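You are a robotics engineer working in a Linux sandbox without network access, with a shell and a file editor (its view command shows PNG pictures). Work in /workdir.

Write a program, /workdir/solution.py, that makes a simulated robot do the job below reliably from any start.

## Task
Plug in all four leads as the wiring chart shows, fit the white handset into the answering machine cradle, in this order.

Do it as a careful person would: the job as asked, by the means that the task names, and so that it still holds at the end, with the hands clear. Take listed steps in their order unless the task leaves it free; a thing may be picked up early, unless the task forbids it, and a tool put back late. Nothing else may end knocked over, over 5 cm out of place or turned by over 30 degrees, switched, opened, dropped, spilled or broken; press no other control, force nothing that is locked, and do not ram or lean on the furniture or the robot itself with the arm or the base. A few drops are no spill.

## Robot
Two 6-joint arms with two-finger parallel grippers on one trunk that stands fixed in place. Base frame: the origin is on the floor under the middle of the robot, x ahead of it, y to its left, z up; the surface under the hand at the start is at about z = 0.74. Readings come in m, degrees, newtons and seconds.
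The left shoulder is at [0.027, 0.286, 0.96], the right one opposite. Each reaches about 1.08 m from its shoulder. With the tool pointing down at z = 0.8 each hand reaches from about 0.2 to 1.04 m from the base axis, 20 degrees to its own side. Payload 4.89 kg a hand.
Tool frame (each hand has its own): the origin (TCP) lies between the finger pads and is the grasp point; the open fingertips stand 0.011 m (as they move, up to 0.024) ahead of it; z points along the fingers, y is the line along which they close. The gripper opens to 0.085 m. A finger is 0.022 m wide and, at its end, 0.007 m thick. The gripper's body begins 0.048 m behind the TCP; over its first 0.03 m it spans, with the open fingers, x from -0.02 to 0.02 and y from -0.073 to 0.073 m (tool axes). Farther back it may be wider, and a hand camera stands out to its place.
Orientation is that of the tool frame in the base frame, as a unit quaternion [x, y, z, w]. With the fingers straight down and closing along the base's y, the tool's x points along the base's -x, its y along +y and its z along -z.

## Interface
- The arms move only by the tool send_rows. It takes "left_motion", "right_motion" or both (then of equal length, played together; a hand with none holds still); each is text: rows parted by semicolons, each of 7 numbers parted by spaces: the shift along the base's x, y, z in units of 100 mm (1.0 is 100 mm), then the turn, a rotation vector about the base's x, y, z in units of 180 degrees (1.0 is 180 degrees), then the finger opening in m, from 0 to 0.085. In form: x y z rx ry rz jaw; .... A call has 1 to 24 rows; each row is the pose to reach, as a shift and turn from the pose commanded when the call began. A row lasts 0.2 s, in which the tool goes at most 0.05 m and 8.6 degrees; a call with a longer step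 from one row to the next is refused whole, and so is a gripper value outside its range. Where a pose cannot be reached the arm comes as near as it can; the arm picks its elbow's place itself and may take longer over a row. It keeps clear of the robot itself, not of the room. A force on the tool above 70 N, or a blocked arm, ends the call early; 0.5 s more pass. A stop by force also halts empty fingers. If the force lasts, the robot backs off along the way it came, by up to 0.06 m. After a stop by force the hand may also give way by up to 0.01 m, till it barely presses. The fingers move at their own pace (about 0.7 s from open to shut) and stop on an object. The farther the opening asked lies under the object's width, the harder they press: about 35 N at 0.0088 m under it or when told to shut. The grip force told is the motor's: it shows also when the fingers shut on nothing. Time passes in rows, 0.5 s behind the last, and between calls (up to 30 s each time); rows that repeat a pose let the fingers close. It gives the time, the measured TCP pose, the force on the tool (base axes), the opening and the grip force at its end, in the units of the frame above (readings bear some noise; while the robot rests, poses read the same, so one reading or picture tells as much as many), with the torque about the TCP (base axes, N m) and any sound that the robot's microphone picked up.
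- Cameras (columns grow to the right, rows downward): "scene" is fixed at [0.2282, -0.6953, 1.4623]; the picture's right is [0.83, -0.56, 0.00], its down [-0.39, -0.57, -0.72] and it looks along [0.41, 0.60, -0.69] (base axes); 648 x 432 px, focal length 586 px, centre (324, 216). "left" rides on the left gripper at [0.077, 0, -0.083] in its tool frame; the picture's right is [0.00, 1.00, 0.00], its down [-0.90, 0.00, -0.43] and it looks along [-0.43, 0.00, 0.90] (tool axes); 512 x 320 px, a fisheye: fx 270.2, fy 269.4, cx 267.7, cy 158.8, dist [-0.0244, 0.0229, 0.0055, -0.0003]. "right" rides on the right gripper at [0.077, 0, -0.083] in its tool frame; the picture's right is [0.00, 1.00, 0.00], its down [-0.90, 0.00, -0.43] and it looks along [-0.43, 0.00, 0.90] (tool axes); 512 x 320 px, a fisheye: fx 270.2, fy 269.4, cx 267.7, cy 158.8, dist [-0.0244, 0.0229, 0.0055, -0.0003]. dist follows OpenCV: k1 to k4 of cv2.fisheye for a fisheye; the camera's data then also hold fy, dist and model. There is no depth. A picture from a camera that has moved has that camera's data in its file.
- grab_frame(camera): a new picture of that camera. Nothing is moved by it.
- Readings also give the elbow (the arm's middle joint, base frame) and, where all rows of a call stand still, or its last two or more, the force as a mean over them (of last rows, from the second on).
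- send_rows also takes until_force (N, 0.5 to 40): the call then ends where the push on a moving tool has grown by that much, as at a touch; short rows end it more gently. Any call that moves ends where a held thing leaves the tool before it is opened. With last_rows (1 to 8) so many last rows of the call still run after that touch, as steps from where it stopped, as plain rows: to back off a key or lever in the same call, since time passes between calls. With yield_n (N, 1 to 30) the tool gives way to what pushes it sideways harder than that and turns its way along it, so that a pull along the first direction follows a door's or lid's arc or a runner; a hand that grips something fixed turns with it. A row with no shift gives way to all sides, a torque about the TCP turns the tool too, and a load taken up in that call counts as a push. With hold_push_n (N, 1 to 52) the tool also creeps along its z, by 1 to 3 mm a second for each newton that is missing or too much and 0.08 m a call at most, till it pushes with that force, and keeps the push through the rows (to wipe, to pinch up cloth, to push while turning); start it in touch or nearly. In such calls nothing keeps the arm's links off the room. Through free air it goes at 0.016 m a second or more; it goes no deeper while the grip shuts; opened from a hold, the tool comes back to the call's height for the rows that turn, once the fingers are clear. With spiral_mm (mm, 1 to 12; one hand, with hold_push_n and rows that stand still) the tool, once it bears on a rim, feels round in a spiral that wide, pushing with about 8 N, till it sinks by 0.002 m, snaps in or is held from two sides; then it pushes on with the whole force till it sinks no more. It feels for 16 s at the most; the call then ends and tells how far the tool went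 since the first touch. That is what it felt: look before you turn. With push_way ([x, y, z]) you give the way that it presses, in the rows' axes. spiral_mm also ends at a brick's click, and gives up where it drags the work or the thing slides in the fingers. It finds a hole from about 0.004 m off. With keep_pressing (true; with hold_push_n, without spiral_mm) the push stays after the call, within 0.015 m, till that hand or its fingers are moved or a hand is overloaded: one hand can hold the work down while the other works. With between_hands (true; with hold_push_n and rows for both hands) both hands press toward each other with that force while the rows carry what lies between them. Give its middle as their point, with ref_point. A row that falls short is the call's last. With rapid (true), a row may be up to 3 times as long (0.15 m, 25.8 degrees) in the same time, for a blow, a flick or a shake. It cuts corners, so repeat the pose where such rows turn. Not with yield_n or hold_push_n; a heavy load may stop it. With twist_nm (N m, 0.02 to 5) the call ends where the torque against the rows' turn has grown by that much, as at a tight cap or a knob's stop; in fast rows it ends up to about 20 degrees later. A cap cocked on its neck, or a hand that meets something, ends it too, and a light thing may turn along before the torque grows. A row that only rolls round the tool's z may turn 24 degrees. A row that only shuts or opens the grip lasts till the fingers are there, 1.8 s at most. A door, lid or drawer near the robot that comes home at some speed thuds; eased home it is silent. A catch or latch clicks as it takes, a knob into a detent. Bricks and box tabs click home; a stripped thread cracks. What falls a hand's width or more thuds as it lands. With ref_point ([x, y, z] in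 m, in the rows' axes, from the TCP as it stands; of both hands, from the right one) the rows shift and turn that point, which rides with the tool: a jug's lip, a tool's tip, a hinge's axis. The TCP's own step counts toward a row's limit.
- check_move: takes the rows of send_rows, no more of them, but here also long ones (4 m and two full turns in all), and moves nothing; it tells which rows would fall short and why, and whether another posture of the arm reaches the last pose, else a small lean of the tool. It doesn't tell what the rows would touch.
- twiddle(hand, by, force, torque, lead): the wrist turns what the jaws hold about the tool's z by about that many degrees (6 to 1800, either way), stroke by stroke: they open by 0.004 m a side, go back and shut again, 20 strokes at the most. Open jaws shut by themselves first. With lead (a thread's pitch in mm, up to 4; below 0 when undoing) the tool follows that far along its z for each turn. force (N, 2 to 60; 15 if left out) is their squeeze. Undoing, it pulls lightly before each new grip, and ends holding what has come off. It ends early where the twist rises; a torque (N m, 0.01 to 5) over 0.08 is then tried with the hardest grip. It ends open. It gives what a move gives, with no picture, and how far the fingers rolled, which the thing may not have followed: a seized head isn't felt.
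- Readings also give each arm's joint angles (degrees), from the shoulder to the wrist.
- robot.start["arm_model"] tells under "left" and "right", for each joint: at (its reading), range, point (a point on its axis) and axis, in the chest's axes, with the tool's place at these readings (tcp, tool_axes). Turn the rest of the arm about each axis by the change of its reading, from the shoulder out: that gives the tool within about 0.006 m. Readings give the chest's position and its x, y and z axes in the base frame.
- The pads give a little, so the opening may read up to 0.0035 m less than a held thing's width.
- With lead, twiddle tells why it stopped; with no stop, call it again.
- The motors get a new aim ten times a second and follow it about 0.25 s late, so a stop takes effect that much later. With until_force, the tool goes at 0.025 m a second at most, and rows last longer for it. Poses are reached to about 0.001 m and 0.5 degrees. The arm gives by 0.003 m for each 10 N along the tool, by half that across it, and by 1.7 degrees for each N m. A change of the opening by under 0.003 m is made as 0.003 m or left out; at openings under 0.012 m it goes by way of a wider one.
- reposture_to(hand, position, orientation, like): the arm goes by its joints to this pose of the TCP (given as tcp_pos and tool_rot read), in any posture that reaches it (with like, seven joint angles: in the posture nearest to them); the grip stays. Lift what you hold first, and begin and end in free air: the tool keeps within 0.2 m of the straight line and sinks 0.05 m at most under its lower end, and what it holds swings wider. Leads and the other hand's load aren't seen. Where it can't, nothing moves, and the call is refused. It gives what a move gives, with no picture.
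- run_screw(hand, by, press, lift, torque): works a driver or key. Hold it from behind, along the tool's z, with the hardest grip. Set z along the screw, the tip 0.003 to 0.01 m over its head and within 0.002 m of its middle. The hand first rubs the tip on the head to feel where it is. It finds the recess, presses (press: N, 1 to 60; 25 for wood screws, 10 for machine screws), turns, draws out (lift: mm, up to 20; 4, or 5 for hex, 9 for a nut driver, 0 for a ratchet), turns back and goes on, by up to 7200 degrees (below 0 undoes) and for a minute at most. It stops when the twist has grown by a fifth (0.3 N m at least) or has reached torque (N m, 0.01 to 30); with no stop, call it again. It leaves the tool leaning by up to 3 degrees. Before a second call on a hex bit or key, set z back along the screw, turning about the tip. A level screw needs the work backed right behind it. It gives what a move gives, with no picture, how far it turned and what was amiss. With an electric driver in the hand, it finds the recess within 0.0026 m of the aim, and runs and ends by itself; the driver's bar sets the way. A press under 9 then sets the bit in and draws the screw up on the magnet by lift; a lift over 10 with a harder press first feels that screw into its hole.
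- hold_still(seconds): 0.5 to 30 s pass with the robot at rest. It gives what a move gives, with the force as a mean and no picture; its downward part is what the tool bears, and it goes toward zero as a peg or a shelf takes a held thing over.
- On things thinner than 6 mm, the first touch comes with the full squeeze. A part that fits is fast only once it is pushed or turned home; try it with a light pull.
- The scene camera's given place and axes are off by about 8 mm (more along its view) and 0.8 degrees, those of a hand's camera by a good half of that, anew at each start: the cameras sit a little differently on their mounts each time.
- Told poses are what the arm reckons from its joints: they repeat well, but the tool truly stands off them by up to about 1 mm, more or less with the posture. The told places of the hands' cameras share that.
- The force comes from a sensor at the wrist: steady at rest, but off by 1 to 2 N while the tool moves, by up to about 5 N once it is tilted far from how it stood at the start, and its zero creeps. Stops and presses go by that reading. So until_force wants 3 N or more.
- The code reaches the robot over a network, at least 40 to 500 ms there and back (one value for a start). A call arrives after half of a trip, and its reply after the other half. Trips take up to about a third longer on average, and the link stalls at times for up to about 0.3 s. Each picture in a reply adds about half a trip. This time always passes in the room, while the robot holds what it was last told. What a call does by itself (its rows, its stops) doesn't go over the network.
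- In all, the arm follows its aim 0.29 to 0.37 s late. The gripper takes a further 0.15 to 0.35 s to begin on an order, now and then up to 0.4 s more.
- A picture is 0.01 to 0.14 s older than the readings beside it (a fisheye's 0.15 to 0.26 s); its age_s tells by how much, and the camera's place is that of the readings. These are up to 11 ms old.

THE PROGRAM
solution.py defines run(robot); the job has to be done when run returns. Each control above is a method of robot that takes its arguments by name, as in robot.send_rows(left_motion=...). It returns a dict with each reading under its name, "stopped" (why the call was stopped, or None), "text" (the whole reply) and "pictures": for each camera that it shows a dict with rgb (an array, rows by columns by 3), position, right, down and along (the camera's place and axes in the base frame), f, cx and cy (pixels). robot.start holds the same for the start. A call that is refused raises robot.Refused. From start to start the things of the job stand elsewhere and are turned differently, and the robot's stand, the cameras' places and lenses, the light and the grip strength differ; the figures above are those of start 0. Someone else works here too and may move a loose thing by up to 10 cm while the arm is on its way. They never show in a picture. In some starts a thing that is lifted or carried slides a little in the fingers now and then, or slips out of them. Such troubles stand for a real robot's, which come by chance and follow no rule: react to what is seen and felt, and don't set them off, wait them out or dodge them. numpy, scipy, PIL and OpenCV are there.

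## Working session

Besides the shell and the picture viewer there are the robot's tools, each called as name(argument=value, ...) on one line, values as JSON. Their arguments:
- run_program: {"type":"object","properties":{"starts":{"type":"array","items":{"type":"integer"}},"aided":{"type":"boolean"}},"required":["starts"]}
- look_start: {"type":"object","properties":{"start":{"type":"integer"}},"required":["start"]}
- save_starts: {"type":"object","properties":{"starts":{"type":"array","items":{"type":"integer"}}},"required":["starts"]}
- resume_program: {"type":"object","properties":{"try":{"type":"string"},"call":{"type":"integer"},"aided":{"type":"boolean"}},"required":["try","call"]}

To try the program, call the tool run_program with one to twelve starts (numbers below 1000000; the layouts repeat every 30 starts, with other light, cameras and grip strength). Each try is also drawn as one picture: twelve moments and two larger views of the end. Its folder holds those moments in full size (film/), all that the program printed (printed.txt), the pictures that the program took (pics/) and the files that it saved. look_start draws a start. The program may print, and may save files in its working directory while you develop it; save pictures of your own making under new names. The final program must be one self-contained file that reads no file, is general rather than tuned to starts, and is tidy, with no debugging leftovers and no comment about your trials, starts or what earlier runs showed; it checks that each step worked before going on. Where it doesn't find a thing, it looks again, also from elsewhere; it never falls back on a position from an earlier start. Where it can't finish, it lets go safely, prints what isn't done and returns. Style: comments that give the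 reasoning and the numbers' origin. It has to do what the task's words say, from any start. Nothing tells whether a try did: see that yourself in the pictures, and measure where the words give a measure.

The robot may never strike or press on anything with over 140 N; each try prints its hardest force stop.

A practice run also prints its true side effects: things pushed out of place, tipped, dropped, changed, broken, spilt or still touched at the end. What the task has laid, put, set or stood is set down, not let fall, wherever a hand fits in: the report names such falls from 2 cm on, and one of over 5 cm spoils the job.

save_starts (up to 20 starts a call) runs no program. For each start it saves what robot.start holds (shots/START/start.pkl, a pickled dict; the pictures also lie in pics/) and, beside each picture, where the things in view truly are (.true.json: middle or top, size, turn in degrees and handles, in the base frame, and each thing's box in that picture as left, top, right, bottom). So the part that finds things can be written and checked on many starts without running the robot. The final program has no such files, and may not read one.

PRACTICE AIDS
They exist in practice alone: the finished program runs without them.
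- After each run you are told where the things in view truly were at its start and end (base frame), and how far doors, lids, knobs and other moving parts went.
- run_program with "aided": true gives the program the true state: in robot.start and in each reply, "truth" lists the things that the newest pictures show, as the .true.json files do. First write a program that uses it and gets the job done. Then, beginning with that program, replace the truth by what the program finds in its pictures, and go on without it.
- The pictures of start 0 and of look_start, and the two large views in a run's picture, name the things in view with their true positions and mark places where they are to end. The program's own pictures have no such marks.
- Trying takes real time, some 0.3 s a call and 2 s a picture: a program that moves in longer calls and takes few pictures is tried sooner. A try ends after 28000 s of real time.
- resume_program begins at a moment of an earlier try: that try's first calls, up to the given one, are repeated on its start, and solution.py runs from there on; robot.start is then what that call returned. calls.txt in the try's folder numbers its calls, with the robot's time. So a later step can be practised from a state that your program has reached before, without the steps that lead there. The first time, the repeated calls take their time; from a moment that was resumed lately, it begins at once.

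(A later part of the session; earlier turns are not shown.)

run_program(starts=[1,2,3,5,13,19,21,28], aided=true)

```text
start 1: the program ran to its end; ended at 415 s after 267 calls; force stops 0; side effects: none; picture: runs/007_start1/film.png
truly, at the start (base frame, m): grey lead middle [0.479, 0.371, 0.743]; grey plug middle [0.584, 0.406, 0.746], turned -91.0 degrees; grey plug middle [0.583, 0.334, 0.746], turned -91.0 degrees; green lead middle [0.524, 0.005, 0.743]; green plug middle [0.635, 0.002, 0.746], turned -111.0 degrees; green plug middle [0.609, -0.065, 0.746], turned -111.0 degrees; black lead middle [0.497, 0.148, 0.743]; black plug middle [0.603, 0.172, 0.746], turned -97.0 degrees; black plug middle [0.594, 0.101, 0.746], turned -97.0 degrees; black lead middle [0.472, -0.224, 0.743]; black plug middle [0.577, -0.196, 0.746], turned -95.0 degrees; black plug middle [0.571, -0.268, 0.746], turned -95.0 degrees; white handset middle [0.48, -0.35, 0.814], turned -22.0 degrees; answering machine cradle top [0.73, -0.05, 0.824], turned -90.0 degrees
truly, at the end (base frame, m): grey lead middle [0.579, 0.277, 0.766]; grey plug middle [0.678, 0.339, 0.788], turned -90.0 degrees; grey plug middle [0.678, 0.214, 0.788], turned -90.0 degrees; green lead middle [0.586, 0.053, 0.765]; green plug middle [0.678, 0.144, 0.788], turned -90.0 degrees; green plug middle [0.678, -0.039, 0.788], turned -90.0 degrees; black lead middle [0.614, -0.07, 0.78]; black plug middle [0.676, 0.075, 0.788], turned -91.0 degrees; black plug middle [0.676, -0.215, 0.788], turned -91.0 degrees; black lead middle [0.585, -0.194, 0.764]; black plug middle [0.676, -0.103, 0.788], turned -90.0 degrees; black plug middle [0.676, -0.285, 0.787], turned -90.0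 degrees; white handset middle [0.731, -0.05, 0.898], turned -90.0 degrees; answering machine cradle top [0.73, -0.05, 0.824], turned -90.0 degrees
5,0.788,-1,91) bla(-0.015,-0.053,0.788,0,91) bla(-0.015,-0.235,0.787,0,92) whi(-0.120,-0.421,0.814,0,0)
   389.5 right  err [ 0.  -0.3  0.3] [ 0.5 -0.3  0.1] F [0.3, -0.1, 0.3] gap 0.0849 0.1 []
   393.1 right  err [-0.2 -0.3  0.3] [ 0.5 -0.2  0.1] F [0.5, 0.4, 0.1] gap 0.0849 0.0 []
   394.6 right  err [ 0.1 -0.2 -0.2] [ 0.5 -0.2  0.1] F [0.2, -0.3, 0.5] gap 0.0849 0.0 []
   395.8 right  err [ 0.   0.1 -0.1] [ 0.5 -0.2  0.1] F [-0.3, -0.3, 0.5] gap 0.0849 0.0 []
   398.3 right  err [ 0.  -0.  -0.2] [ 0.5 -0.2  0.1] F [0.0, -0.31, 0.62] gap 0.048 40.2 []
   404.0 right fine err [ 0.2 -0.2  0.1] [ 0.4 -0.   0.3] F [0.6, -0.3, -0.8] gap 0.048 39.8 []
## over gre(-0.013,0.389,0.788,0,90) gre(-0.013,0.264,0.788,0,90) gre(-0.013,0.194,0.788,0,90) gre(-0.013,0.011,0.788,0,90) bla(-0.015,0.125,0.788,-1,91) bla(-0.015,-0.165,0.788,-1,91) bla(-0.015,-0.053,0.788,0,91) bla(-0.015,-0.235,0.787,0,92) whi(0.039,0.000,0.928,0,0)
[-0.0047 -0.0003  0.0612]
   406.8 right  err [ 0.6 -0.2 -0. ] [0.3 0.1 0.4] F [0.6, -0.4, 0.6] gap 0.048 40.0 ["stopped in row 11 (right hand): FORCE; the commanded pose now lies on the row's line, as far along as "]
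## in gre(-0.013,0.389,0.788,0,90) gre(-0.013,0.264,0.788,0,90) gre(-0.013,0.194,0.788,0,90) gre(-0.013,0.011,0.788,0,90) bla(-0.015,0.125,0.788,-1,91) bla(-0.015,-0.165,0.788,-1,91) bla(-0.015,-0.053,0.788,0,91) bla(-0.015,-0.235,0.787,0,92) whi(0.040,0.000,0.898,0,0)
[ 0.0006 -0.0002 -0.0305]
   408.6 right  err [ 0.7 -0.2  0. ] [0.3 0.2 0.4] F [1.2, 0.0, 0.3] gap 0.048 40.1 ["stopped in row 5 (right hand): FORCE; the commanded pose now lies on the row's line, as far along as t"]
## pushed gre(-0.013,0.389,0.788,0,90) gre(-0.013,0.264,0.788,0,90) gre(-0.013,0.194,0.788,0,90) gre(-0.013,0.011,0.788,0,90) bla(-0.015,0.125,0.788,-1,91) bla(-0.015,-0.165,0.788,-1,91) bla(-0.015,-0.053,0.788,0,91) bla(-0.015,-0.235,0.787,0,92) whi(0.040,0.000,0.898,0,0)
[ 0.0007 -0.0002 -0.0306]
   410.4 right  err [ 0.4 -0.1  0. ] [0.3 0.2 0.4] F [0.53, -0.06, 0.32] gap 0.0853 0.1 []
   411.5 right  err [ 0.4 -0.2 -0.4] [ 0.4 -0.   0.1] F [1.1, -0.4, -0.5] gap 0.0853 0.0 []
## done gre(-0.013,0.389,0.788,0,90) gre(-0.013,0.264,0.788,0,90) gre(-0.013,0.194,0.788,0,90) gre(-0.013,0.011,0.788,0,90) bla(-0.015,0.125,0.788,-1,91) bla(-0.015,-0.165,0.788,-1,91) bla(-0.015,-0.053,0.788,0,91) bla(-0.015,-0.235,0.787,0,92) whi(0.040,0.000,0.898,0,0)
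   415.0 right  err [ 0.1  0.5 -0.3] [0.3 0.1 0.5] F [0.5, -0.2, 0.3] gap 0.0853 0.1 []
real 531.6833190917969

start 2: the program ran to its end; ended at 415 s after 268 calls; force stops 0; side effects: none; picture: runs/007_start2/film.png
truly, at the start (base frame, m): grey lead middle [0.352, 0.325, 0.743]; grey plug middle [0.456, 0.361, 0.746], turned -90.0 degrees; grey plug middle [0.456, 0.289, 0.746], turned -90.0 degrees; green lead middle [0.371, -0.055, 0.743]; green plug middle [0.469, 0.015, 0.746], turned -66.0 degrees; green plug middle [0.471, -0.066, 0.746], turned -69.0 degrees; black lead middle [0.43, 0.241, 0.743]; black plug middle [0.54, 0.226, 0.746], turned -122.0 degrees; black plug middle [0.503, 0.165, 0.746], turned -122.0 degrees; black lead middle [0.44, -0.139, 0.743]; black plug middle [0.544, -0.1, 0.746], turned -83.0 degrees; black plug middle [0.54, -0.171, 0.746], turned -90.0 degrees; white handset middle [0.525, -0.386, 0.814], turned 89.0 degrees; answering machine cradle top [0.659, -0.05, 0.824], turned -90.0 degrees
truly, at the end (base frame, m): grey lead middle [0.508, 0.277, 0.765]; grey plug middle [0.607, 0.34, 0.788], turned -90.0 degrees; grey plug middle [0.607, 0.215, 0.788], turned -90.0 degrees; green lead middle [0.515, 0.053, 0.765]; green plug middle [0.607, 0.145, 0.788], turned -90.0 degrees; green plug middle [0.607, -0.038, 0.788], turned -90.0 degrees; black lead middle [0.544, -0.07, 0.78]; black plug middle [0.605, 0.075, 0.787], turned -91.0 degrees; black plug middle [0.605, -0.215, 0.788], turned -91.0 degrees; black lead middle [0.515, -0.194, 0.765]; black plug middle [0.605, -0.102, 0.788], turned -90.0 degrees; black plug middle [0.605, -0.285, 0.788], turned -90.0 degrees; white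 handset middle [0.659, -0.05, 0.898], turned -90.0 degrees; answering machine cradle top [0.659, -0.05, 0.824], turned -90.0 degrees
0.052,0.788,0,91) bla(-0.015,-0.235,0.788,0,90) whi(-0.118,-0.421,0.814,0,0)
   391.0 right  err [-0.5 -0.2  0. ] [-0.1 -1.9  0. ] F [-0.9, 0.5, -1.8] gap 0.0848 0.1 []
   394.5 right  err [-0.5 -0.1  0.1] [ 0.  -1.9  0.2] F [-1.0, -0.4, -1.8] gap 0.0848 0.0 []
   395.9 right  err [-0.3 -0.1  0.1] [-0.1 -1.8  0.1] F [-0.6, -0.6, -1.7] gap 0.0848 0.0 []
   397.1 right  err [-0.5  0.5 -0.2] [-0.  -1.9  0. ] F [-0.9, -0.3, -0.4] gap 0.0848 0.0 []
   399.5 right  err [-0.1  0.1 -0.2] [-0.1 -1.8  0. ] F [-1.1, -0.43, -1.08] gap 0.048 36.1 []
   404.9 right fine err [ 0.2 -0.3  0. ] [-0.  -1.8 -0.1] F [-0.3, -0.1, -3.2] gap 0.048 36.3 []
## over gre(-0.013,0.390,0.788,0,91) gre(-0.013,0.265,0.788,0,91) gre(-0.013,0.195,0.788,0,90) gre(-0.013,0.012,0.788,0,90) bla(-0.015,0.125,0.787,-1,92) bla(-0.015,-0.165,0.788,-1,91) bla(-0.015,-0.052,0.788,0,91) bla(-0.015,-0.235,0.788,0,90) whi(0.039,0.000,0.929,0,0)
[-0.0048 -0.0003  0.06  ]
   407.6 right  err [ 0.3 -0.2  0. ] [-0.  -1.9 -0.1] F [-0.1, -0.7, -3.3] gap 0.048 36.5 ["stopped in row 10 (right hand): FORCE; the commanded pose now lies on the row's line, as far along as "]
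## in gre(-0.013,0.390,0.788,0,91) gre(-0.013,0.265,0.788,0,91) gre(-0.013,0.195,0.788,0,90) gre(-0.013,0.012,0.788,0,90) bla(-0.015,0.125,0.787,-1,92) bla(-0.015,-0.165,0.788,-1,91) bla(-0.015,-0.052,0.788,0,91) bla(-0.015,-0.235,0.788,0,90) whi(0.039,0.000,0.898,0,0)
[ 0.0003 -0.0002 -0.0302]
   409.2 right  err [0.3 0.3 0. ] [-0.  -1.5 -0.2] F [-0.3, 0.0, -1.6] gap 0.048 36.1 ["stopped in row 5 (right hand): FORCE; the commanded pose now lies on the row's line, as far along as t"]
## pushed gre(-0.013,0.390,0.788,0,91) gre(-0.013,0.265,0.788,0,91) gre(-0.013,0.195,0.788,0,90) gre(-0.013,0.012,0.788,0,90) bla(-0.015,0.125,0.787,-1,92) bla(-0.015,-0.165,0.788,-1,91) bla(-0.015,-0.052,0.788,0,91) bla(-0.015,-0.235,0.788,0,90) whi(0.040,0.000,0.898,0,0)
[ 0.0003  0.0003 -0.0305]
   411.0 right  err [-0.1 -0.4 -0.1] [-0.1 -1.8  0.1] F [-0.74, -0.31, -1.19] gap 0.0853 0.1 []
   412.1 right  err [ 0.  -0.2 -0.7] [-0.1 -1.7  0.1] F [-0.2, -1.1, -1.5] gap 0.0853 0.1 []
## done gre(-0.013,0.390,0.788,0,91) gre(-0.013,0.265,0.788,0,91) gre(-0.013,0.195,0.788,0,90) gre(-0.013,0.012,0.788,0,90) bla(-0.015,0.125,0.787,-1,92) bla(-0.015,-0.165,0.788,-1,91) bla(-0.015,-0.052,0.788,0,91) bla(-0.015,-0.235,0.788,0,90) whi(0.039,0.000,0.898,0,0)
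   415.2 right  err [-0.4  0.6  0.2] [-0.  -1.4  0.3] F [0.7, -0.1, -1.0] gap 0.0853 0.0 []
real 547.0946090221405

start 3: the program ran to its end; ended at 466 s after 267 calls; force stops 0; side effects: none; picture: runs/007_start3/film.png
truly, at the start (base frame, m): grey lead middle [0.454, 0.424, 0.742]; grey plug middle [0.555, 0.468, 0.746], turned -85.0 degrees; grey plug middle [0.561, 0.396, 0.746], turned -85.0 degrees; green lead middle [0.498, 0.153, 0.743]; green plug middle [0.608, 0.15, 0.746], turned -110.0 degrees; green plug middle [0.583, 0.082, 0.746], turned -110.0 degrees; black lead middle [0.562, 0.311, 0.743]; black plug middle [0.655, 0.366, 0.746], turned -79.0 degrees; black plug middle [0.669, 0.295, 0.746], turned -79.0 degrees; black lead middle [0.46, -0.048, 0.743]; black plug middle [0.568, -0.064, 0.746], turned -118.0 degrees; black plug middle [0.534, -0.127, 0.746], turned -118.0 degrees; white handset middle [0.591, -0.211, 0.814], turned -175.0 degrees; answering machine cradle top [0.765, 0.056, 0.824], turned -90.0 degrees
truly, at the end (base frame, m): grey lead middle [0.614, 0.383, 0.765]; grey plug middle [0.713, 0.445, 0.788], turned -90.0 degrees; grey plug middle [0.712, 0.321, 0.788], turned -91.0 degrees; green lead middle [0.621, 0.159, 0.765]; green plug middle [0.713, 0.25, 0.788], turned -90.0 degrees; green plug middle [0.713, 0.068, 0.788], turned -90.0 degrees; black lead middle [0.65, 0.036, 0.78]; black plug middle [0.711, 0.181, 0.788], turned -90.0 degrees; black plug middle [0.711, -0.109, 0.788], turned -90.0 degrees; black lead middle [0.621, -0.088, 0.764]; black plug middle [0.711, 0.003, 0.788], turned -90.0 degrees; black plug middle [0.711, -0.179, 0.788], turned -90.0 degrees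; white handset middle [0.765, 0.056, 0.898], turned -90.0 degrees; answering machine cradle top [0.765, 0.056, 0.824], turned -90.0 degrees
5,-0.165,0.788,0,90) bla(-0.015,-0.053,0.788,0,92) bla(-0.015,-0.235,0.788,0,91) whi(-0.120,-0.420,0.814,0,0)
   438.1 right  err [-0.2 -0.4  0.2] [ 0.1 -0.   0.1] F [-0.1, -1.3, -0.8] gap 0.0852 0.1 []
   442.1 right  err [-0.4 -0.3  0.5] [0.2 0.1 0.2] F [0.5, -1.2, -0.2] gap 0.0852 0.1 []
   443.8 right  err [ 0.1  0.  -0.1] [0.2 0.1 0.2] F [0.2, -1.4, -0.6] gap 0.0852 0.0 []
   445.3 right  err [ 0.1  0.1 -0.1] [ 0.2 -0.   0.2] F [1.0, -1.7, -0.5] gap 0.0852 0.0 []
   447.8 right  err [0.1 0.1 0.1] [0.2 0.1 0.2] F [0.74, -1.62, -0.21] gap 0.0479 32.2 []
   453.6 right fine err [0.2 0.1 0.2] [0.2 0.1 0.2] F [0.1, -1.2, -2.7] gap 0.0479 32.8 []
## over gre(-0.013,0.389,0.788,0,90) gre(-0.014,0.265,0.788,-1,91) gre(-0.013,0.194,0.788,0,90) gre(-0.013,0.012,0.788,0,90) bla(-0.015,0.125,0.788,0,92) bla(-0.015,-0.165,0.788,0,90) bla(-0.015,-0.053,0.788,0,92) bla(-0.015,-0.235,0.788,0,91) whi(0.039,0.000,0.928,0,0)
[-0.0047  0.0001  0.0613]
   456.7 right  err [ 0.8 -0.  -0. ] [0.2 0.1 0.2] F [0.2, -2.0, -0.2] gap 0.0479 32.7 ["stopped in row 11 (right hand): FORCE; the commanded pose now lies on the row's line, as far along as "]
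## in gre(-0.013,0.389,0.788,0,90) gre(-0.014,0.265,0.788,-1,91) gre(-0.013,0.194,0.788,0,90) gre(-0.013,0.012,0.788,0,90) bla(-0.015,0.125,0.788,0,92) bla(-0.015,-0.165,0.788,0,90) bla(-0.015,-0.053,0.788,0,92) bla(-0.015,-0.235,0.788,0,91) whi(0.039,0.000,0.898,0,0)
[ 0.0008  0.     -0.03  ]
   458.9 right  err [ 1.1 -0.3  0. ] [0.2 0.4 0.3] F [1.4, -1.6, 0.3] gap 0.0479 32.4 ["stopped in row 6 (right hand): FORCE; the commanded pose now lies on the row's line, as far along as t"]
## pushed gre(-0.013,0.389,0.788,0,90) gre(-0.014,0.265,0.788,-1,91) gre(-0.013,0.194,0.788,0,90) gre(-0.013,0.012,0.788,0,90) bla(-0.015,0.125,0.788,0,92) bla(-0.015,-0.165,0.788,0,90) bla(-0.015,-0.053,0.788,0,92) bla(-0.015,-0.235,0.788,0,91) whi(0.039,0.000,0.898,0,0)
[ 0.0011 -0.0003 -0.0301]
   460.8 right  err [ 0.5 -0.3 -0.1] [ 0.  -0.2  0.2] F [0.5, -1.79, -0.65] gap 0.0852 0.0 []
   462.2 right  err [-0.  -0.2 -0.2] [ 0.  -0.2  0.2] F [0.3, -1.2, -0.8] gap 0.0852 0.0 []
## done gre(-0.013,0.389,0.788,0,90) gre(-0.014,0.265,0.788,-1,91) gre(-0.013,0.194,0.788,0,90) gre(-0.013,0.012,0.788,0,90) bla(-0.015,0.125,0.788,0,92) bla(-0.015,-0.165,0.788,0,90) bla(-0.015,-0.053,0.788,0,92) bla(-0.015,-0.235,0.788,0,91) whi(0.039,0.000,0.898,0,0)
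   466.3 right  err [-0.2  0.5 -0.8] [0.2 0.1 0.5] F [0.0, -0.7, 0.8] gap 0.0852 0.1 []
real 573.4310827255249

start 5: the program ran to its end; ended at 466 s after 267 calls; force stops 0; side effects: none; picture: runs/007_start5/film.png
truly, at the start (base frame, m): grey lead middle [0.437, 0.421, 0.743]; grey plug middle [0.543, 0.392, 0.746], turned -124.0 degrees; grey plug middle [0.503, 0.332, 0.746], turned -124.0 degrees; green lead middle [0.512, 0.064, 0.743]; green plug middle [0.621, 0.087, 0.746], turned -98.0 degrees; green plug middle [0.61, 0.016, 0.746], turned -98.0 degrees; black lead middle [0.481, 0.151, 0.743]; black plug middle [0.567, 0.216, 0.746], turned -70.0 degrees; black plug middle [0.591, 0.149, 0.746], turned -72.0 degrees; black lead middle [0.51, -0.102, 0.743]; black plug middle [0.616, -0.125, 0.746], turned -122.0 degrees; black plug middle [0.577, -0.186, 0.746], turned -122.0 degrees; white handset middle [0.485, -0.268, 0.814], turned -155.0 degrees; answering machine cradle top [0.73, 0.02, 0.824], turned -90.0 degrees
truly, at the end (base frame, m): grey lead middle [0.579, 0.347, 0.765]; grey plug middle [0.678, 0.41, 0.787], turned -90.0 degrees; grey plug middle [0.678, 0.285, 0.788], turned -90.0 degrees; green lead middle [0.585, 0.123, 0.764]; green plug middle [0.678, 0.215, 0.788], turned -89.0 degrees; green plug middle [0.678, 0.032, 0.788], turned -90.0 degrees; black lead middle [0.614, 0.001, 0.78]; black plug middle [0.676, 0.145, 0.788], turned -90.0 degrees; black plug middle [0.676, -0.144, 0.788], turned -91.0 degrees; black lead middle [0.585, -0.123, 0.764]; black plug middle [0.676, -0.032, 0.788], turned -90.0 degrees; black plug middle [0.676, -0.215, 0.788], turned -90.0 degrees; white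 handset middle [0.73, 0.019, 0.898], turned -90.0 degrees; answering machine cradle top [0.73, 0.02, 0.824], turned -90.0 degrees
0.164,0.788,-1,91) bla(-0.015,-0.052,0.788,0,91) bla(-0.015,-0.235,0.788,0,91) whi(-0.141,-0.419,0.814,-1,0)
   436.7 right  err [-0.3 -0.3  0.2] [-0.  -0.  -0.2] F [0.6, -0.2, 1.0] gap 0.0852 0.0 []
   440.7 right  err [-0.1  0.5 -0.2] [ 0.1 -0.2 -0.1] F [0.4, 0.4, 0.5] gap 0.0852 0.0 []
   442.6 right  err [0.  0.2 0.1] [ 0.1 -0.2 -0.2] F [0.2, 0.2, 1.3] gap 0.0852 0.1 []
   444.2 right  err [-0.2 -0.3 -0.2] [ 0.  -0.3 -0.1] F [0.2, 0.9, 1.2] gap 0.0852 0.1 []
   447.0 right  err [-0.2 -0.1 -0.2] [ 0.  -0.2 -0.1] F [0.31, 0.45, 1.36] gap 0.048 37.2 []
   453.1 right fine err [0.1 0.1 0.2] [ 0.3 -0.  -0.2] F [0.3, -0.4, -0.9] gap 0.048 36.7 []
## over gre(-0.013,0.390,0.787,0,92) gre(-0.013,0.265,0.788,0,91) gre(-0.013,0.195,0.788,1,91) gre(-0.013,0.012,0.788,0,91) bla(-0.015,0.125,0.788,0,91) bla(-0.015,-0.164,0.788,-1,91) bla(-0.015,-0.052,0.788,0,91) bla(-0.015,-0.235,0.788,0,91) whi(0.040,0.000,0.928,0,0)
[-0.0059  0.0001  0.0613]
   456.2 right  err [ 0.1 -0.6  0. ] [ 0.3 -0.  -0.2] F [0.5, 0.8, 0.0] gap 0.048 37.0 ["stopped in row 11 (right hand): FORCE; the commanded pose now lies on the row's line, as far along as "]
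## in gre(-0.013,0.390,0.787,0,92) gre(-0.013,0.265,0.788,0,91) gre(-0.013,0.195,0.788,1,91) gre(-0.013,0.012,0.788,0,91) bla(-0.015,0.125,0.788,0,91) bla(-0.015,-0.164,0.788,-1,91) bla(-0.015,-0.052,0.788,0,91) bla(-0.015,-0.235,0.788,0,91) whi(0.039,-0.001,0.898,0,0)
[ 0.0001 -0.0006 -0.0301]
   458.4 right  err [ 0.6 -0.7  0. ] [ 0.2  0.2 -0. ] F [1.1, 0.7, 1.6] gap 0.048 37.5 ["stopped in row 6 (right hand): FORCE; the commanded pose now lies on the row's line, as far along as t"]
## pushed gre(-0.013,0.390,0.787,0,92) gre(-0.013,0.265,0.788,0,91) gre(-0.013,0.195,0.788,1,91) gre(-0.013,0.012,0.788,0,91) bla(-0.015,0.125,0.788,0,91) bla(-0.015,-0.164,0.788,-1,91) bla(-0.015,-0.052,0.788,0,91) bla(-0.015,-0.235,0.788,0,91) whi(0.040,-0.001,0.898,0,0)
[ 0.0006 -0.0007 -0.0303]
   460.6 right  err [ 0.1 -0.3  0. ] [ 0.2  0.1 -0. ] F [0.71, 0.34, 1.16] gap 0.0852 0.2 []
   461.9 right  err [-0.3  0.1 -0.5] [ 0.2  0.2 -0. ] F [0.0, 1.0, 1.3] gap 0.0852 0.1 []
## done gre(-0.013,0.390,0.787,0,92) gre(-0.013,0.265,0.788,0,91) gre(-0.013,0.195,0.788,1,91) gre(-0.013,0.012,0.788,0,91) bla(-0.015,0.125,0.788,0,91) bla(-0.015,-0.164,0.788,-1,91) bla(-0.015,-0.052,0.788,0,91) bla(-0.015,-0.235,0.788,0,91) whi(0.039,-0.001,0.898,0,0)
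   465.9 right  err [-0.2  0.5 -0.2] [0.1 0.1 0.1] F [-0.8, 0.4, 0.6] gap 0.0852 0.1 []
real 551.6265211105347

start 13: the program ran to its end; ended at 446 s after 267 calls; force stops 0; side effects: none; picture: runs/007_start13/film.png
truly, at the start (base frame, m): grey lead middle [0.514, 0.242, 0.743]; grey plug middle [0.608, 0.3, 0.746], turned -77.0 degrees; grey plug middle [0.623, 0.23, 0.746], turned -77.0 degrees; green lead middle [0.556, -0.07, 0.743]; green plug middle [0.636, 0.006, 0.746], turned -65.0 degrees; green plug middle [0.666, -0.06, 0.746], turned -65.0 degrees; black lead middle [0.572, 0.098, 0.743]; black plug middle [0.676, 0.131, 0.746], turned -92.0 degrees; black plug middle [0.674, 0.059, 0.746], turned -92.0 degrees; black lead middle [0.597, -0.248, 0.743]; black plug middle [0.672, -0.17, 0.746], turned -63.0 degrees; black plug middle [0.705, -0.234, 0.746], turned -63.0 degrees; white handset middle [0.698, -0.369, 0.814], turned -160.0 degrees; answering machine cradle top [0.8, -0.05, 0.824], turned -90.0 degrees
truly, at the end (base frame, m): grey lead middle [0.65, 0.277, 0.765]; grey plug middle [0.748, 0.34, 0.788], turned -90.0 degrees; grey plug middle [0.748, 0.214, 0.787], turned -90.0 degrees; green lead middle [0.656, 0.053, 0.765]; green plug middle [0.748, 0.145, 0.788], turned -90.0 degrees; green plug middle [0.748, -0.039, 0.788], turned -90.0 degrees; black lead middle [0.685, -0.07, 0.78]; black plug middle [0.747, 0.075, 0.787], turned -90.0 degrees; black plug middle [0.746, -0.215, 0.787], turned -91.0 degrees; black lead middle [0.656, -0.194, 0.764]; black plug middle [0.747, -0.103, 0.788], turned -90.0 degrees; black plug middle [0.746, -0.285, 0.787], turned -90.0 degrees; white handset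 middle [0.8, -0.05, 0.898], turned -90.0 degrees; answering machine cradle top [0.8, -0.05, 0.824], turned -90.0 degrees
a(-0.014,-0.053,0.788,0,91) bla(-0.015,-0.235,0.787,0,92) whi(-0.121,-0.420,0.814,0,0)
   417.0 right  err [-0.4 -0.3  0.2] [ 0.1 -0.  -0.1] F [1.8, -0.2, -0.9] gap 0.0852 0.1 []
   420.9 right  err [ 0.1 -0.1  0.3] [ 0.1  0.1 -0.1] F [1.6, -0.1, -0.9] gap 0.0852 0.0 []
   422.6 right  err [-0.1 -0.2 -0.1] [ 0.1  0.1 -0.1] F [2.0, -0.7, -0.5] gap 0.0852 0.0 []
   424.0 right  err [-0.2 -0.2  0.5] [ 0.1  0.1 -0.1] F [1.1, 0.2, -0.4] gap 0.0852 0.1 []
   426.4 right  err [-0.   0.1 -0.2] [ 0.1  0.1 -0.1] F [1.13, -0.06, -0.59] gap 0.048 34.2 []
   432.1 right fine err [ 0.4  0.3 -0.4] [ 0.1 -0.  -0.1] F [1.3, -0.2, -2.5] gap 0.048 33.8 []
## over gre(-0.013,0.390,0.788,0,91) gre(-0.013,0.264,0.787,0,92) gre(-0.013,0.195,0.788,0,91) gre(-0.013,0.011,0.788,0,90) bla(-0.014,0.125,0.787,0,92) bla(-0.015,-0.165,0.787,-1,92) bla(-0.014,-0.053,0.788,0,91) bla(-0.015,-0.235,0.787,0,92) whi(0.040,0.000,0.924,0,0)
[-0.0055  0.0004  0.0645]
   434.9 right  err [ 0.3 -0.2 -0. ] [ 0.1  0.1 -0. ] F [1.9, -0.4, -0.3] gap 0.048 34.3 ["stopped in row 9 (right hand): FORCE; the commanded pose now lies on the row's line, as far along as t"]
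## in gre(-0.013,0.390,0.788,0,91) gre(-0.013,0.264,0.787,0,92) gre(-0.013,0.195,0.788,0,91) gre(-0.013,0.011,0.788,0,90) bla(-0.014,0.125,0.787,0,92) bla(-0.015,-0.165,0.787,-1,92) bla(-0.014,-0.053,0.788,0,91) bla(-0.015,-0.235,0.787,0,92) whi(0.040,0.000,0.898,0,0)
[ 0.0004 -0.0001 -0.0263]
   437.0 right  err [ 0.2 -0.3  0. ] [-0.   0.3  0. ] F [1.2, -0.5, 0.2] gap 0.048 33.7 ["stopped in row 6 (right hand): FORCE; the commanded pose now lies on the row's line, as far along as t"]
## pushed gre(-0.013,0.390,0.788,0,91) gre(-0.013,0.264,0.787,0,92) gre(-0.013,0.195,0.788,0,91) gre(-0.013,0.011,0.788,0,90) bla(-0.014,0.125,0.787,0,92) bla(-0.015,-0.165,0.787,-1,92) bla(-0.014,-0.053,0.788,0,91) bla(-0.015,-0.235,0.787,0,92) whi(0.040,0.000,0.898,0,0)
[ 0.0003 -0.0002 -0.0264]
   439.1 right  err [-0.2  0.  -0.5] [-0.   0.3  0. ] F [1.48, -0.37, -0.35] gap 0.0852 0.0 []
   441.1 right  err [ 0.2  0.  -0.8] [-0.   0.3  0. ] F [1.8, -0.6, -1.8] gap 0.0852 0.0 []
## done gre(-0.013,0.390,0.788,0,91) gre(-0.013,0.264,0.787,0,92) gre(-0.013,0.195,0.788,0,91) gre(-0.013,0.011,0.788,0,90) bla(-0.014,0.125,0.787,0,92) bla(-0.015,-0.165,0.787,-1,92) bla(-0.014,-0.053,0.788,0,91) bla(-0.015,-0.235,0.787,0,92) whi(0.039,0.000,0.898,0,0)
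   445.8 right  err [ 0.2 -0.2  0.2] [ 0.2  0.2 -0.2] F [0.8, -0.1, -0.1] gap 0.0852 0.0 []
real 531.0708022117615

start 19: the program ran to its end; ended at 407 s after 265 calls; force stops 0; side effects: none; picture: runs/007_start19/film.png
truly, at the start (base frame, m): grey lead middle [0.455, 0.272, 0.74]; grey plug middle [0.562, 0.245, 0.746], turned -123.0 degrees; grey plug middle [0.522, 0.185, 0.746], turned -123.0 degrees; green lead middle [0.553, -0.177, 0.743]; green plug middle [0.625, -0.102, 0.746], turned -56.0 degrees; green plug middle [0.666, -0.161, 0.746], turned -56.0 degrees; black lead middle [0.546, 0.055, 0.743]; black plug middle [0.654, 0.042, 0.746], turned -116.0 degrees; black plug middle [0.622, -0.023, 0.746], turned -116.0 degrees; black lead middle [0.525, -0.267, 0.743]; black plug middle [0.606, -0.194, 0.746], turned -67.0 degrees; black plug middle [0.634, -0.26, 0.746], turned -67.0 degrees; white handset middle [0.781, -0.492, 0.814], turned 161.0 degrees; answering machine cradle top [0.8, -0.121, 0.824], turned -90.0 degrees
truly, at the end (base frame, m): grey lead middle [0.65, 0.206, 0.766]; grey plug middle [0.748, 0.269, 0.788], turned -90.0 degrees; grey plug middle [0.748, 0.144, 0.788], turned -90.0 degrees; green lead middle [0.658, -0.01, 0.765]; green plug middle [0.748, 0.074, 0.788], turned -90.0 degrees; green plug middle [0.748, -0.109, 0.788], turned -90.0 degrees; black lead middle [0.685, -0.14, 0.779]; black plug middle [0.746, 0.004, 0.787], turned -90.0 degrees; black plug middle [0.746, -0.286, 0.788], turned -91.0 degrees; black lead middle [0.656, -0.264, 0.764]; black plug middle [0.747, -0.173, 0.788], turned -90.0 degrees; black plug middle [0.747, -0.356, 0.788], turned -90.0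 degrees; white handset middle [0.8, -0.121, 0.898], turned -90.0 degrees; answering machine cradle top [0.8, -0.121, 0.824], turned -90.0 degrees
la(-0.014,-0.052,0.788,0,91) bla(-0.014,-0.235,0.788,0,91) whi(-0.119,-0.420,0.814,0,0)
   381.9 right  err [-0.1  0.1  0.2] [ 0.1 -0.  -0.1] F [1.5, -0.8, -1.5] gap 0.0853 0.0 []
   385.5 right  err [-0.1  0.2  0. ] [ 0.1  0.1 -0. ] F [2.3, -0.3, -1.1] gap 0.0853 0.1 []
   386.8 right  err [-0.5 -0.1 -0.2] [ 0.1  0.1 -0. ] F [2.1, -1.0, -1.1] gap 0.0853 0.0 []
   388.0 right  err [-0.1 -0.1  0.1] [ 0.1  0.1 -0.1] F [1.8, -1.0, -0.9] gap 0.0853 0.0 []
   390.3 right  err [-0.1 -0.1  0. ] [ 0.1  0.1 -0.1] F [2.06, -0.88, -0.9] gap 0.0479 39.0 []
   395.6 right fine err [ 0.4  0.  -0.4] [ 0.1 -0.  -0.1] F [2.0, -0.5, -2.6] gap 0.0479 39.3 []
## over gre(-0.013,0.390,0.788,0,90) gre(-0.013,0.265,0.788,0,90) gre(-0.013,0.195,0.788,0,90) gre(-0.013,0.012,0.788,0,90) bla(-0.015,0.125,0.787,0,92) bla(-0.015,-0.165,0.788,-1,91) bla(-0.014,-0.052,0.788,0,91) bla(-0.014,-0.235,0.788,0,91) whi(0.039,0.000,0.928,0,0)
[-0.0046  0.      0.0606]
   398.3 right  err [0.4 0.1 0. ] [ 0.1  0.1 -0.2] F [2.5, -0.4, -0.5] gap 0.0479 38.8 ["stopped in row 10 (right hand): FORCE; the commanded pose now lies on the row's line, as far along as "]
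## in gre(-0.013,0.390,0.788,0,90) gre(-0.013,0.265,0.788,0,90) gre(-0.013,0.195,0.788,0,90) gre(-0.013,0.012,0.788,0,90) bla(-0.015,0.125,0.787,0,92) bla(-0.015,-0.165,0.788,-1,91) bla(-0.014,-0.052,0.788,0,91) bla(-0.014,-0.235,0.788,0,91) whi(0.040,0.000,0.898,0,0)
[ 0.0004  0.0001 -0.03  ]
   400.1 right  err [0.6 0.1 0. ] [ 0.1  0.5 -0.1] F [2.9, -0.4, -0.8] gap 0.0479 39.2 ["stopped in row 6 (right hand): FORCE; the commanded pose now lies on the row's line, as far along as t"]
## pushed gre(-0.013,0.390,0.788,0,90) gre(-0.013,0.265,0.788,0,90) gre(-0.013,0.195,0.788,0,90) gre(-0.013,0.012,0.788,0,90) bla(-0.015,0.125,0.787,0,92) bla(-0.015,-0.165,0.788,-1,91) bla(-0.014,-0.052,0.788,0,91) bla(-0.014,-0.235,0.788,0,91) whi(0.040,0.000,0.898,0,0)
[ 0.0006  0.0001 -0.0302]
   402.0 right  err [ 0.3  0.1 -0.1] [ 0.1 -0.  -0. ] F [2.22, -0.82, -1.19] gap 0.0853 0.1 []
   403.1 right  err [-0.3 -0.4 -0.1] [ 0.1  0.1 -0. ] F [2.2, -0.6, -1.3] gap 0.0853 0.0 []
## done gre(-0.013,0.390,0.788,0,90) gre(-0.013,0.265,0.788,0,90) gre(-0.013,0.195,0.788,0,90) gre(-0.013,0.012,0.788,0,90) bla(-0.015,0.125,0.787,0,92) bla(-0.015,-0.165,0.788,-1,91) bla(-0.014,-0.052,0.788,0,91) bla(-0.014,-0.235,0.788,0,91) whi(0.039,0.000,0.898,0,0)
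   406.6 right  err [ 0.1  0.5 -0.8] [ 0.1 -0.  -0.1] F [0.8, -0.4, -0.5] gap 0.0853 0.0 []
real 519.5272057056427

start 21: the program ran to its end; ended at 406 s after 267 calls; force stops 0; side effects: none; picture: runs/007_start21/film.png
truly, at the start (base frame, m): grey lead middle [0.685, 0.392, 0.743]; grey plug middle [0.794, 0.382, 0.746], turned -114.0 degrees; grey plug middle [0.765, 0.316, 0.746], turned -114.0 degrees; green lead middle [0.659, -0.004, 0.743]; green plug middle [0.761, 0.04, 0.746], turned -86.0 degrees; green plug middle [0.766, -0.032, 0.746], turned -86.0 degrees; black lead middle [0.612, 0.154, 0.743]; black plug middle [0.718, 0.181, 0.746], turned -95.0 degrees; black plug middle [0.711, 0.109, 0.746], turned -95.0 degrees; black lead middle [0.62, -0.127, 0.743]; black plug middle [0.718, -0.08, 0.746], turned -83.0 degrees; black plug middle [0.726, -0.151, 0.746], turned -83.0 degrees; white handset middle [0.831, -0.304, 0.814], turned -127.0 degrees; answering machine cradle top [0.907, -0.015, 0.824], turned -90.0 degrees
truly, at the end (base frame, m): grey lead middle [0.756, 0.312, 0.765]; grey plug middle [0.855, 0.375, 0.788], turned -90.0 degrees; grey plug middle [0.855, 0.25, 0.788], turned -90.0 degrees; green lead middle [0.76, 0.087, 0.764]; green plug middle [0.85, 0.18, 0.787], turned -90.0 degrees; green plug middle [0.854, -0.003, 0.788], turned -90.0 degrees; black lead middle [0.791, -0.035, 0.78]; black plug middle [0.853, 0.11, 0.788], turned -90.0 degrees; black plug middle [0.853, -0.18, 0.788], turned -91.0 degrees; black lead middle [0.762, -0.159, 0.765]; black plug middle [0.853, -0.067, 0.788], turned -90.0 degrees; black plug middle [0.853, -0.25, 0.788], turned -90.0 degrees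; white handset middle [0.907, -0.015, 0.898], turned -90.0 degrees; answering machine cradle top [0.907, -0.015, 0.824], turned -90.0 degrees
la(-0.015,-0.052,0.788,0,92) bla(-0.015,-0.235,0.788,0,90) whi(-0.119,-0.420,0.814,0,0)
   380.7 right  err [-0.2  0.1  0.2] [ 0.1 -2.4  0.1] F [-0.1, 0.1, -0.6] gap 0.0851 0.1 []
   384.2 right  err [-0.5  0.4  0.1] [ 0.1 -2.3  0.1] F [-0.4, 1.2, -0.3] gap 0.0851 0.1 []
   385.6 right  err [-0.1  0.2  0.4] [ 0.1 -2.3  0.1] F [-0.1, 0.3, -0.4] gap 0.0851 0.1 []
   386.7 right  err [-0.3  0.   0. ] [ 0.1 -2.3  0.1] F [-0.6, 0.7, -0.7] gap 0.0851 0.1 []
   389.1 right  err [-0.2 -0.1  0.1] [ 0.1 -2.3  0.1] F [-0.29, 0.71, -0.72] gap 0.048 41.0 []
   394.5 right fine err [ 0.1 -0.1  0.1] [ 0.1 -2.3  0.1] F [-0.3, 0.0, -2.1] gap 0.048 41.1 []
## over gre(-0.013,0.390,0.788,0,91) gre(-0.013,0.265,0.788,0,91) gre(-0.018,0.195,0.787,0,92) gre(-0.014,0.012,0.788,0,90) bla(-0.015,0.125,0.788,0,90) bla(-0.015,-0.165,0.788,-1,91) bla(-0.015,-0.052,0.788,0,92) bla(-0.015,-0.235,0.788,0,90) whi(0.039,0.000,0.928,0,0)
[-0.0048 -0.0001  0.0612]
   397.3 right  err [ 0.1 -0.5 -0. ] [ 0.1 -2.2  0.1] F [-0.3, 0.9, -0.3] gap 0.048 41.1 ["stopped in row 11 (right hand): FORCE; the commanded pose now lies on the row's line, as far along as "]
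## in gre(-0.013,0.390,0.788,0,91) gre(-0.013,0.265,0.788,0,91) gre(-0.018,0.195,0.787,0,92) gre(-0.014,0.012,0.788,0,90) bla(-0.015,0.125,0.788,0,90) bla(-0.015,-0.165,0.788,-1,91) bla(-0.015,-0.052,0.788,0,92) bla(-0.015,-0.235,0.788,0,90) whi(0.039,0.000,0.898,0,0)
[ 0.0001 -0.0005 -0.0298]
   399.2 right  err [-0.2 -0.3  0. ] [ 0.1 -1.8  0.1] F [-0.3, 0.1, 0.5] gap 0.048 40.6 ["stopped in row 6 (right hand): FORCE; the commanded pose now lies on the row's line, as far along as t"]
## pushed gre(-0.013,0.390,0.788,0,91) gre(-0.013,0.265,0.788,0,91) gre(-0.018,0.195,0.787,0,92) gre(-0.014,0.012,0.788,0,90) bla(-0.015,0.125,0.788,0,90) bla(-0.015,-0.165,0.788,-1,91) bla(-0.015,-0.052,0.788,0,92) bla(-0.015,-0.235,0.788,0,90) whi(0.039,0.000,0.898,0,0)
[-0.0002 -0.0003 -0.03  ]
   400.8 right  err [-0.2 -0.2  0. ] [ 0.1 -2.2 -0.1] F [-0.18, 0.56, -0.49] gap 0.0851 0.0 []
   401.8 right  err [-0.4  0.2 -1.3] [ 0.1 -2.2 -0.1] F [0.2, 0.7, -0.6] gap 0.0851 0.0 []
## done gre(-0.013,0.390,0.788,0,91) gre(-0.013,0.265,0.788,0,91) gre(-0.018,0.195,0.787,0,92) gre(-0.014,0.012,0.788,0,90) bla(-0.015,0.125,0.788,0,90) bla(-0.015,-0.165,0.788,-1,91) bla(-0.015,-0.052,0.788,0,92) bla(-0.015,-0.235,0.788,0,90) whi(0.039,0.000,0.898,0,0)
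   405.9 right  err [ 0.1  0.2 -0.3] [-0.  -1.8  0.1] F [0.1, 0.2, -0.8] gap 0.0851 0.0 []
real 510.6545994281769

start 28: the program ran to its end; ended at 568 s after 267 calls; force stops 0; side effects: none; picture: runs/007_start28/film.png
truly, at the start (base frame, m): grey lead middle [0.601, 0.52, 0.743]; grey plug middle [0.711, 0.514, 0.746], turned -112.0 degrees; grey plug middle [0.684, 0.447, 0.746], turned -112.0 degrees; green lead middle [0.609, 0.042, 0.744]; green plug middle [0.703, 0.102, 0.746], turned -75.0 degrees; green plug middle [0.717, 0.031, 0.746], turned -77.0 degrees; black lead middle [0.561, 0.234, 0.743]; black plug middle [0.669, 0.22, 0.746], turned -117.0 degrees; black plug middle [0.637, 0.156, 0.746], turned -117.0 degrees; black lead middle [0.516, 0.004, 0.742]; black plug middle [0.622, -0.018, 0.747], turned -126.0 degrees; black plug middle [0.585, -0.081, 0.746], turned -122.0 degrees; white handset middle [0.752, -0.192, 0.814], turned -112.0 degrees; answering machine cradle top [0.836, 0.056, 0.824], turned -90.0 degrees
truly, at the end (base frame, m): grey lead middle [0.685, 0.383, 0.765]; grey plug middle [0.784, 0.446, 0.788], turned -90.0 degrees; grey plug middle [0.784, 0.321, 0.788], turned -90.0 degrees; green lead middle [0.709, 0.125, 0.779]; green plug middle [0.784, 0.25, 0.788], turned -88.0 degrees; green plug middle [0.784, 0.068, 0.788], turned -90.0 degrees; black lead middle [0.721, 0.036, 0.776]; black plug middle [0.782, 0.18, 0.787], turned -89.0 degrees; black plug middle [0.782, -0.109, 0.788], turned -91.0 degrees; black lead middle [0.684, -0.075, 0.758]; black plug middle [0.744, 0.014, 0.752], turned -129.0 degrees; black plug middle [0.782, -0.179, 0.788], turned -91.0 degrees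; white handset middle [0.835, 0.056, 0.898], turned -90.0 degrees; answering machine cradle top [0.836, 0.056, 0.824], turned -90.0 degrees
88,-1,91) bla(-0.053,-0.042,0.752,-39,65) bla(-0.015,-0.235,0.788,-1,91) whi(-0.119,-0.420,0.814,-1,0)
   531.8 right  err [ 0.5 -0.1  0.5] [-0.1  0.1 -0.1] F [-0.8, 1.3, 1.0] gap 0.0849 0.0 []
   536.6 right  err [-0.1  0.3  0.2] [-0. -0.  0.] F [-0.3, 2.0, 0.7] gap 0.0849 0.0 []
   539.1 right  err [0.1 0.1 0.3] [-0.2 -0.  -0.1] F [-0.2, 1.1, 1.0] gap 0.0849 0.1 []
   541.5 right  err [0.  0.1 0.1] [-0.2 -0.2 -0.1] F [-0.9, 1.2, 1.3] gap 0.0849 0.1 []
   544.5 right  err [ 0.1 -0.   0.1] [-0.1 -0.  -0. ] F [-1.08, 1.18, 1.35] gap 0.048 31.5 []
   551.0 right fine err [ 0.2 -0.1  0.1] [-0.   0.1  0. ] F [-0.5, 1.3, -1.2] gap 0.048 31.4 []
## over gre(-0.013,0.390,0.788,0,91) gre(-0.013,0.265,0.788,0,91) gre(-0.013,0.194,0.788,2,90) gre(-0.013,0.012,0.788,0,91) bla(-0.015,0.124,0.787,1,92) bla(-0.015,-0.165,0.788,-1,91) bla(-0.053,-0.042,0.752,-39,65) bla(-0.015,-0.235,0.788,-1,91) whi(0.039,0.000,0.928,0,0)
[-0.0048 -0.0001  0.0612]
   555.1 right  err [0.1 0.2 0. ] [-0.   0.1  0. ] F [-0.9, 1.0, 1.6] gap 0.048 31.8 ["stopped in row 11 (right hand): FORCE; the commanded pose now lies on the row's line, as far along as "]
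## in gre(-0.013,0.390,0.788,0,91) gre(-0.013,0.265,0.788,0,91) gre(-0.013,0.194,0.788,2,90) gre(-0.013,0.012,0.788,0,91) bla(-0.015,0.124,0.787,1,92) bla(-0.015,-0.165,0.788,-1,91) bla(-0.053,-0.042,0.752,-39,65) bla(-0.015,-0.235,0.788,-1,91) whi(0.039,0.000,0.898,0,0)
[ 0.0001  0.0002 -0.0298]
   558.1 right  err [0.4 0.3 0. ] [-0.1  0.2  0. ] F [0.1, 1.4, 2.0] gap 0.048 31.6 ["stopped in row 6 (right hand): FORCE; the commanded pose now lies on the row's line, as far along as t"]
## pushed gre(-0.013,0.390,0.788,0,91) gre(-0.013,0.265,0.788,0,91) gre(-0.013,0.194,0.788,2,90) gre(-0.013,0.012,0.788,0,91) bla(-0.015,0.124,0.787,1,92) bla(-0.015,-0.165,0.788,-1,91) bla(-0.053,-0.042,0.752,-39,65) bla(-0.015,-0.235,0.788,-1,91) whi(0.039,0.000,0.898,0,1)
[ 0.0004  0.0003 -0.0299]
   561.1 right  err [ 0.1  0.2 -0.3] [-0.   0.2  0. ] F [-0.41, 1.05, 1.14] gap 0.0853 0.1 []
   562.7 right  err [-0.7  0.3 -0.1] [-0. -0.  0.] F [-0.1, 1.6, 1.0] gap 0.0853 0.1 []
## done gre(-0.013,0.390,0.788,0,91) gre(-0.013,0.265,0.788,0,91) gre(-0.013,0.194,0.788,2,90) gre(-0.013,0.012,0.788,0,91) bla(-0.015,0.124,0.787,1,92) bla(-0.015,-0.165,0.788,-1,91) bla(-0.053,-0.042,0.752,-39,65) bla(-0.015,-0.235,0.788,-1,91) whi(0.038,0.000,0.898,0,0)
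   568.0 right  err [ 0.1  0.3 -0.7] [ 0.1 -0.   0. ] F [-0.5, 1.0, 0.7] gap 0.0853 0.1 []
real 660.485268831253
```

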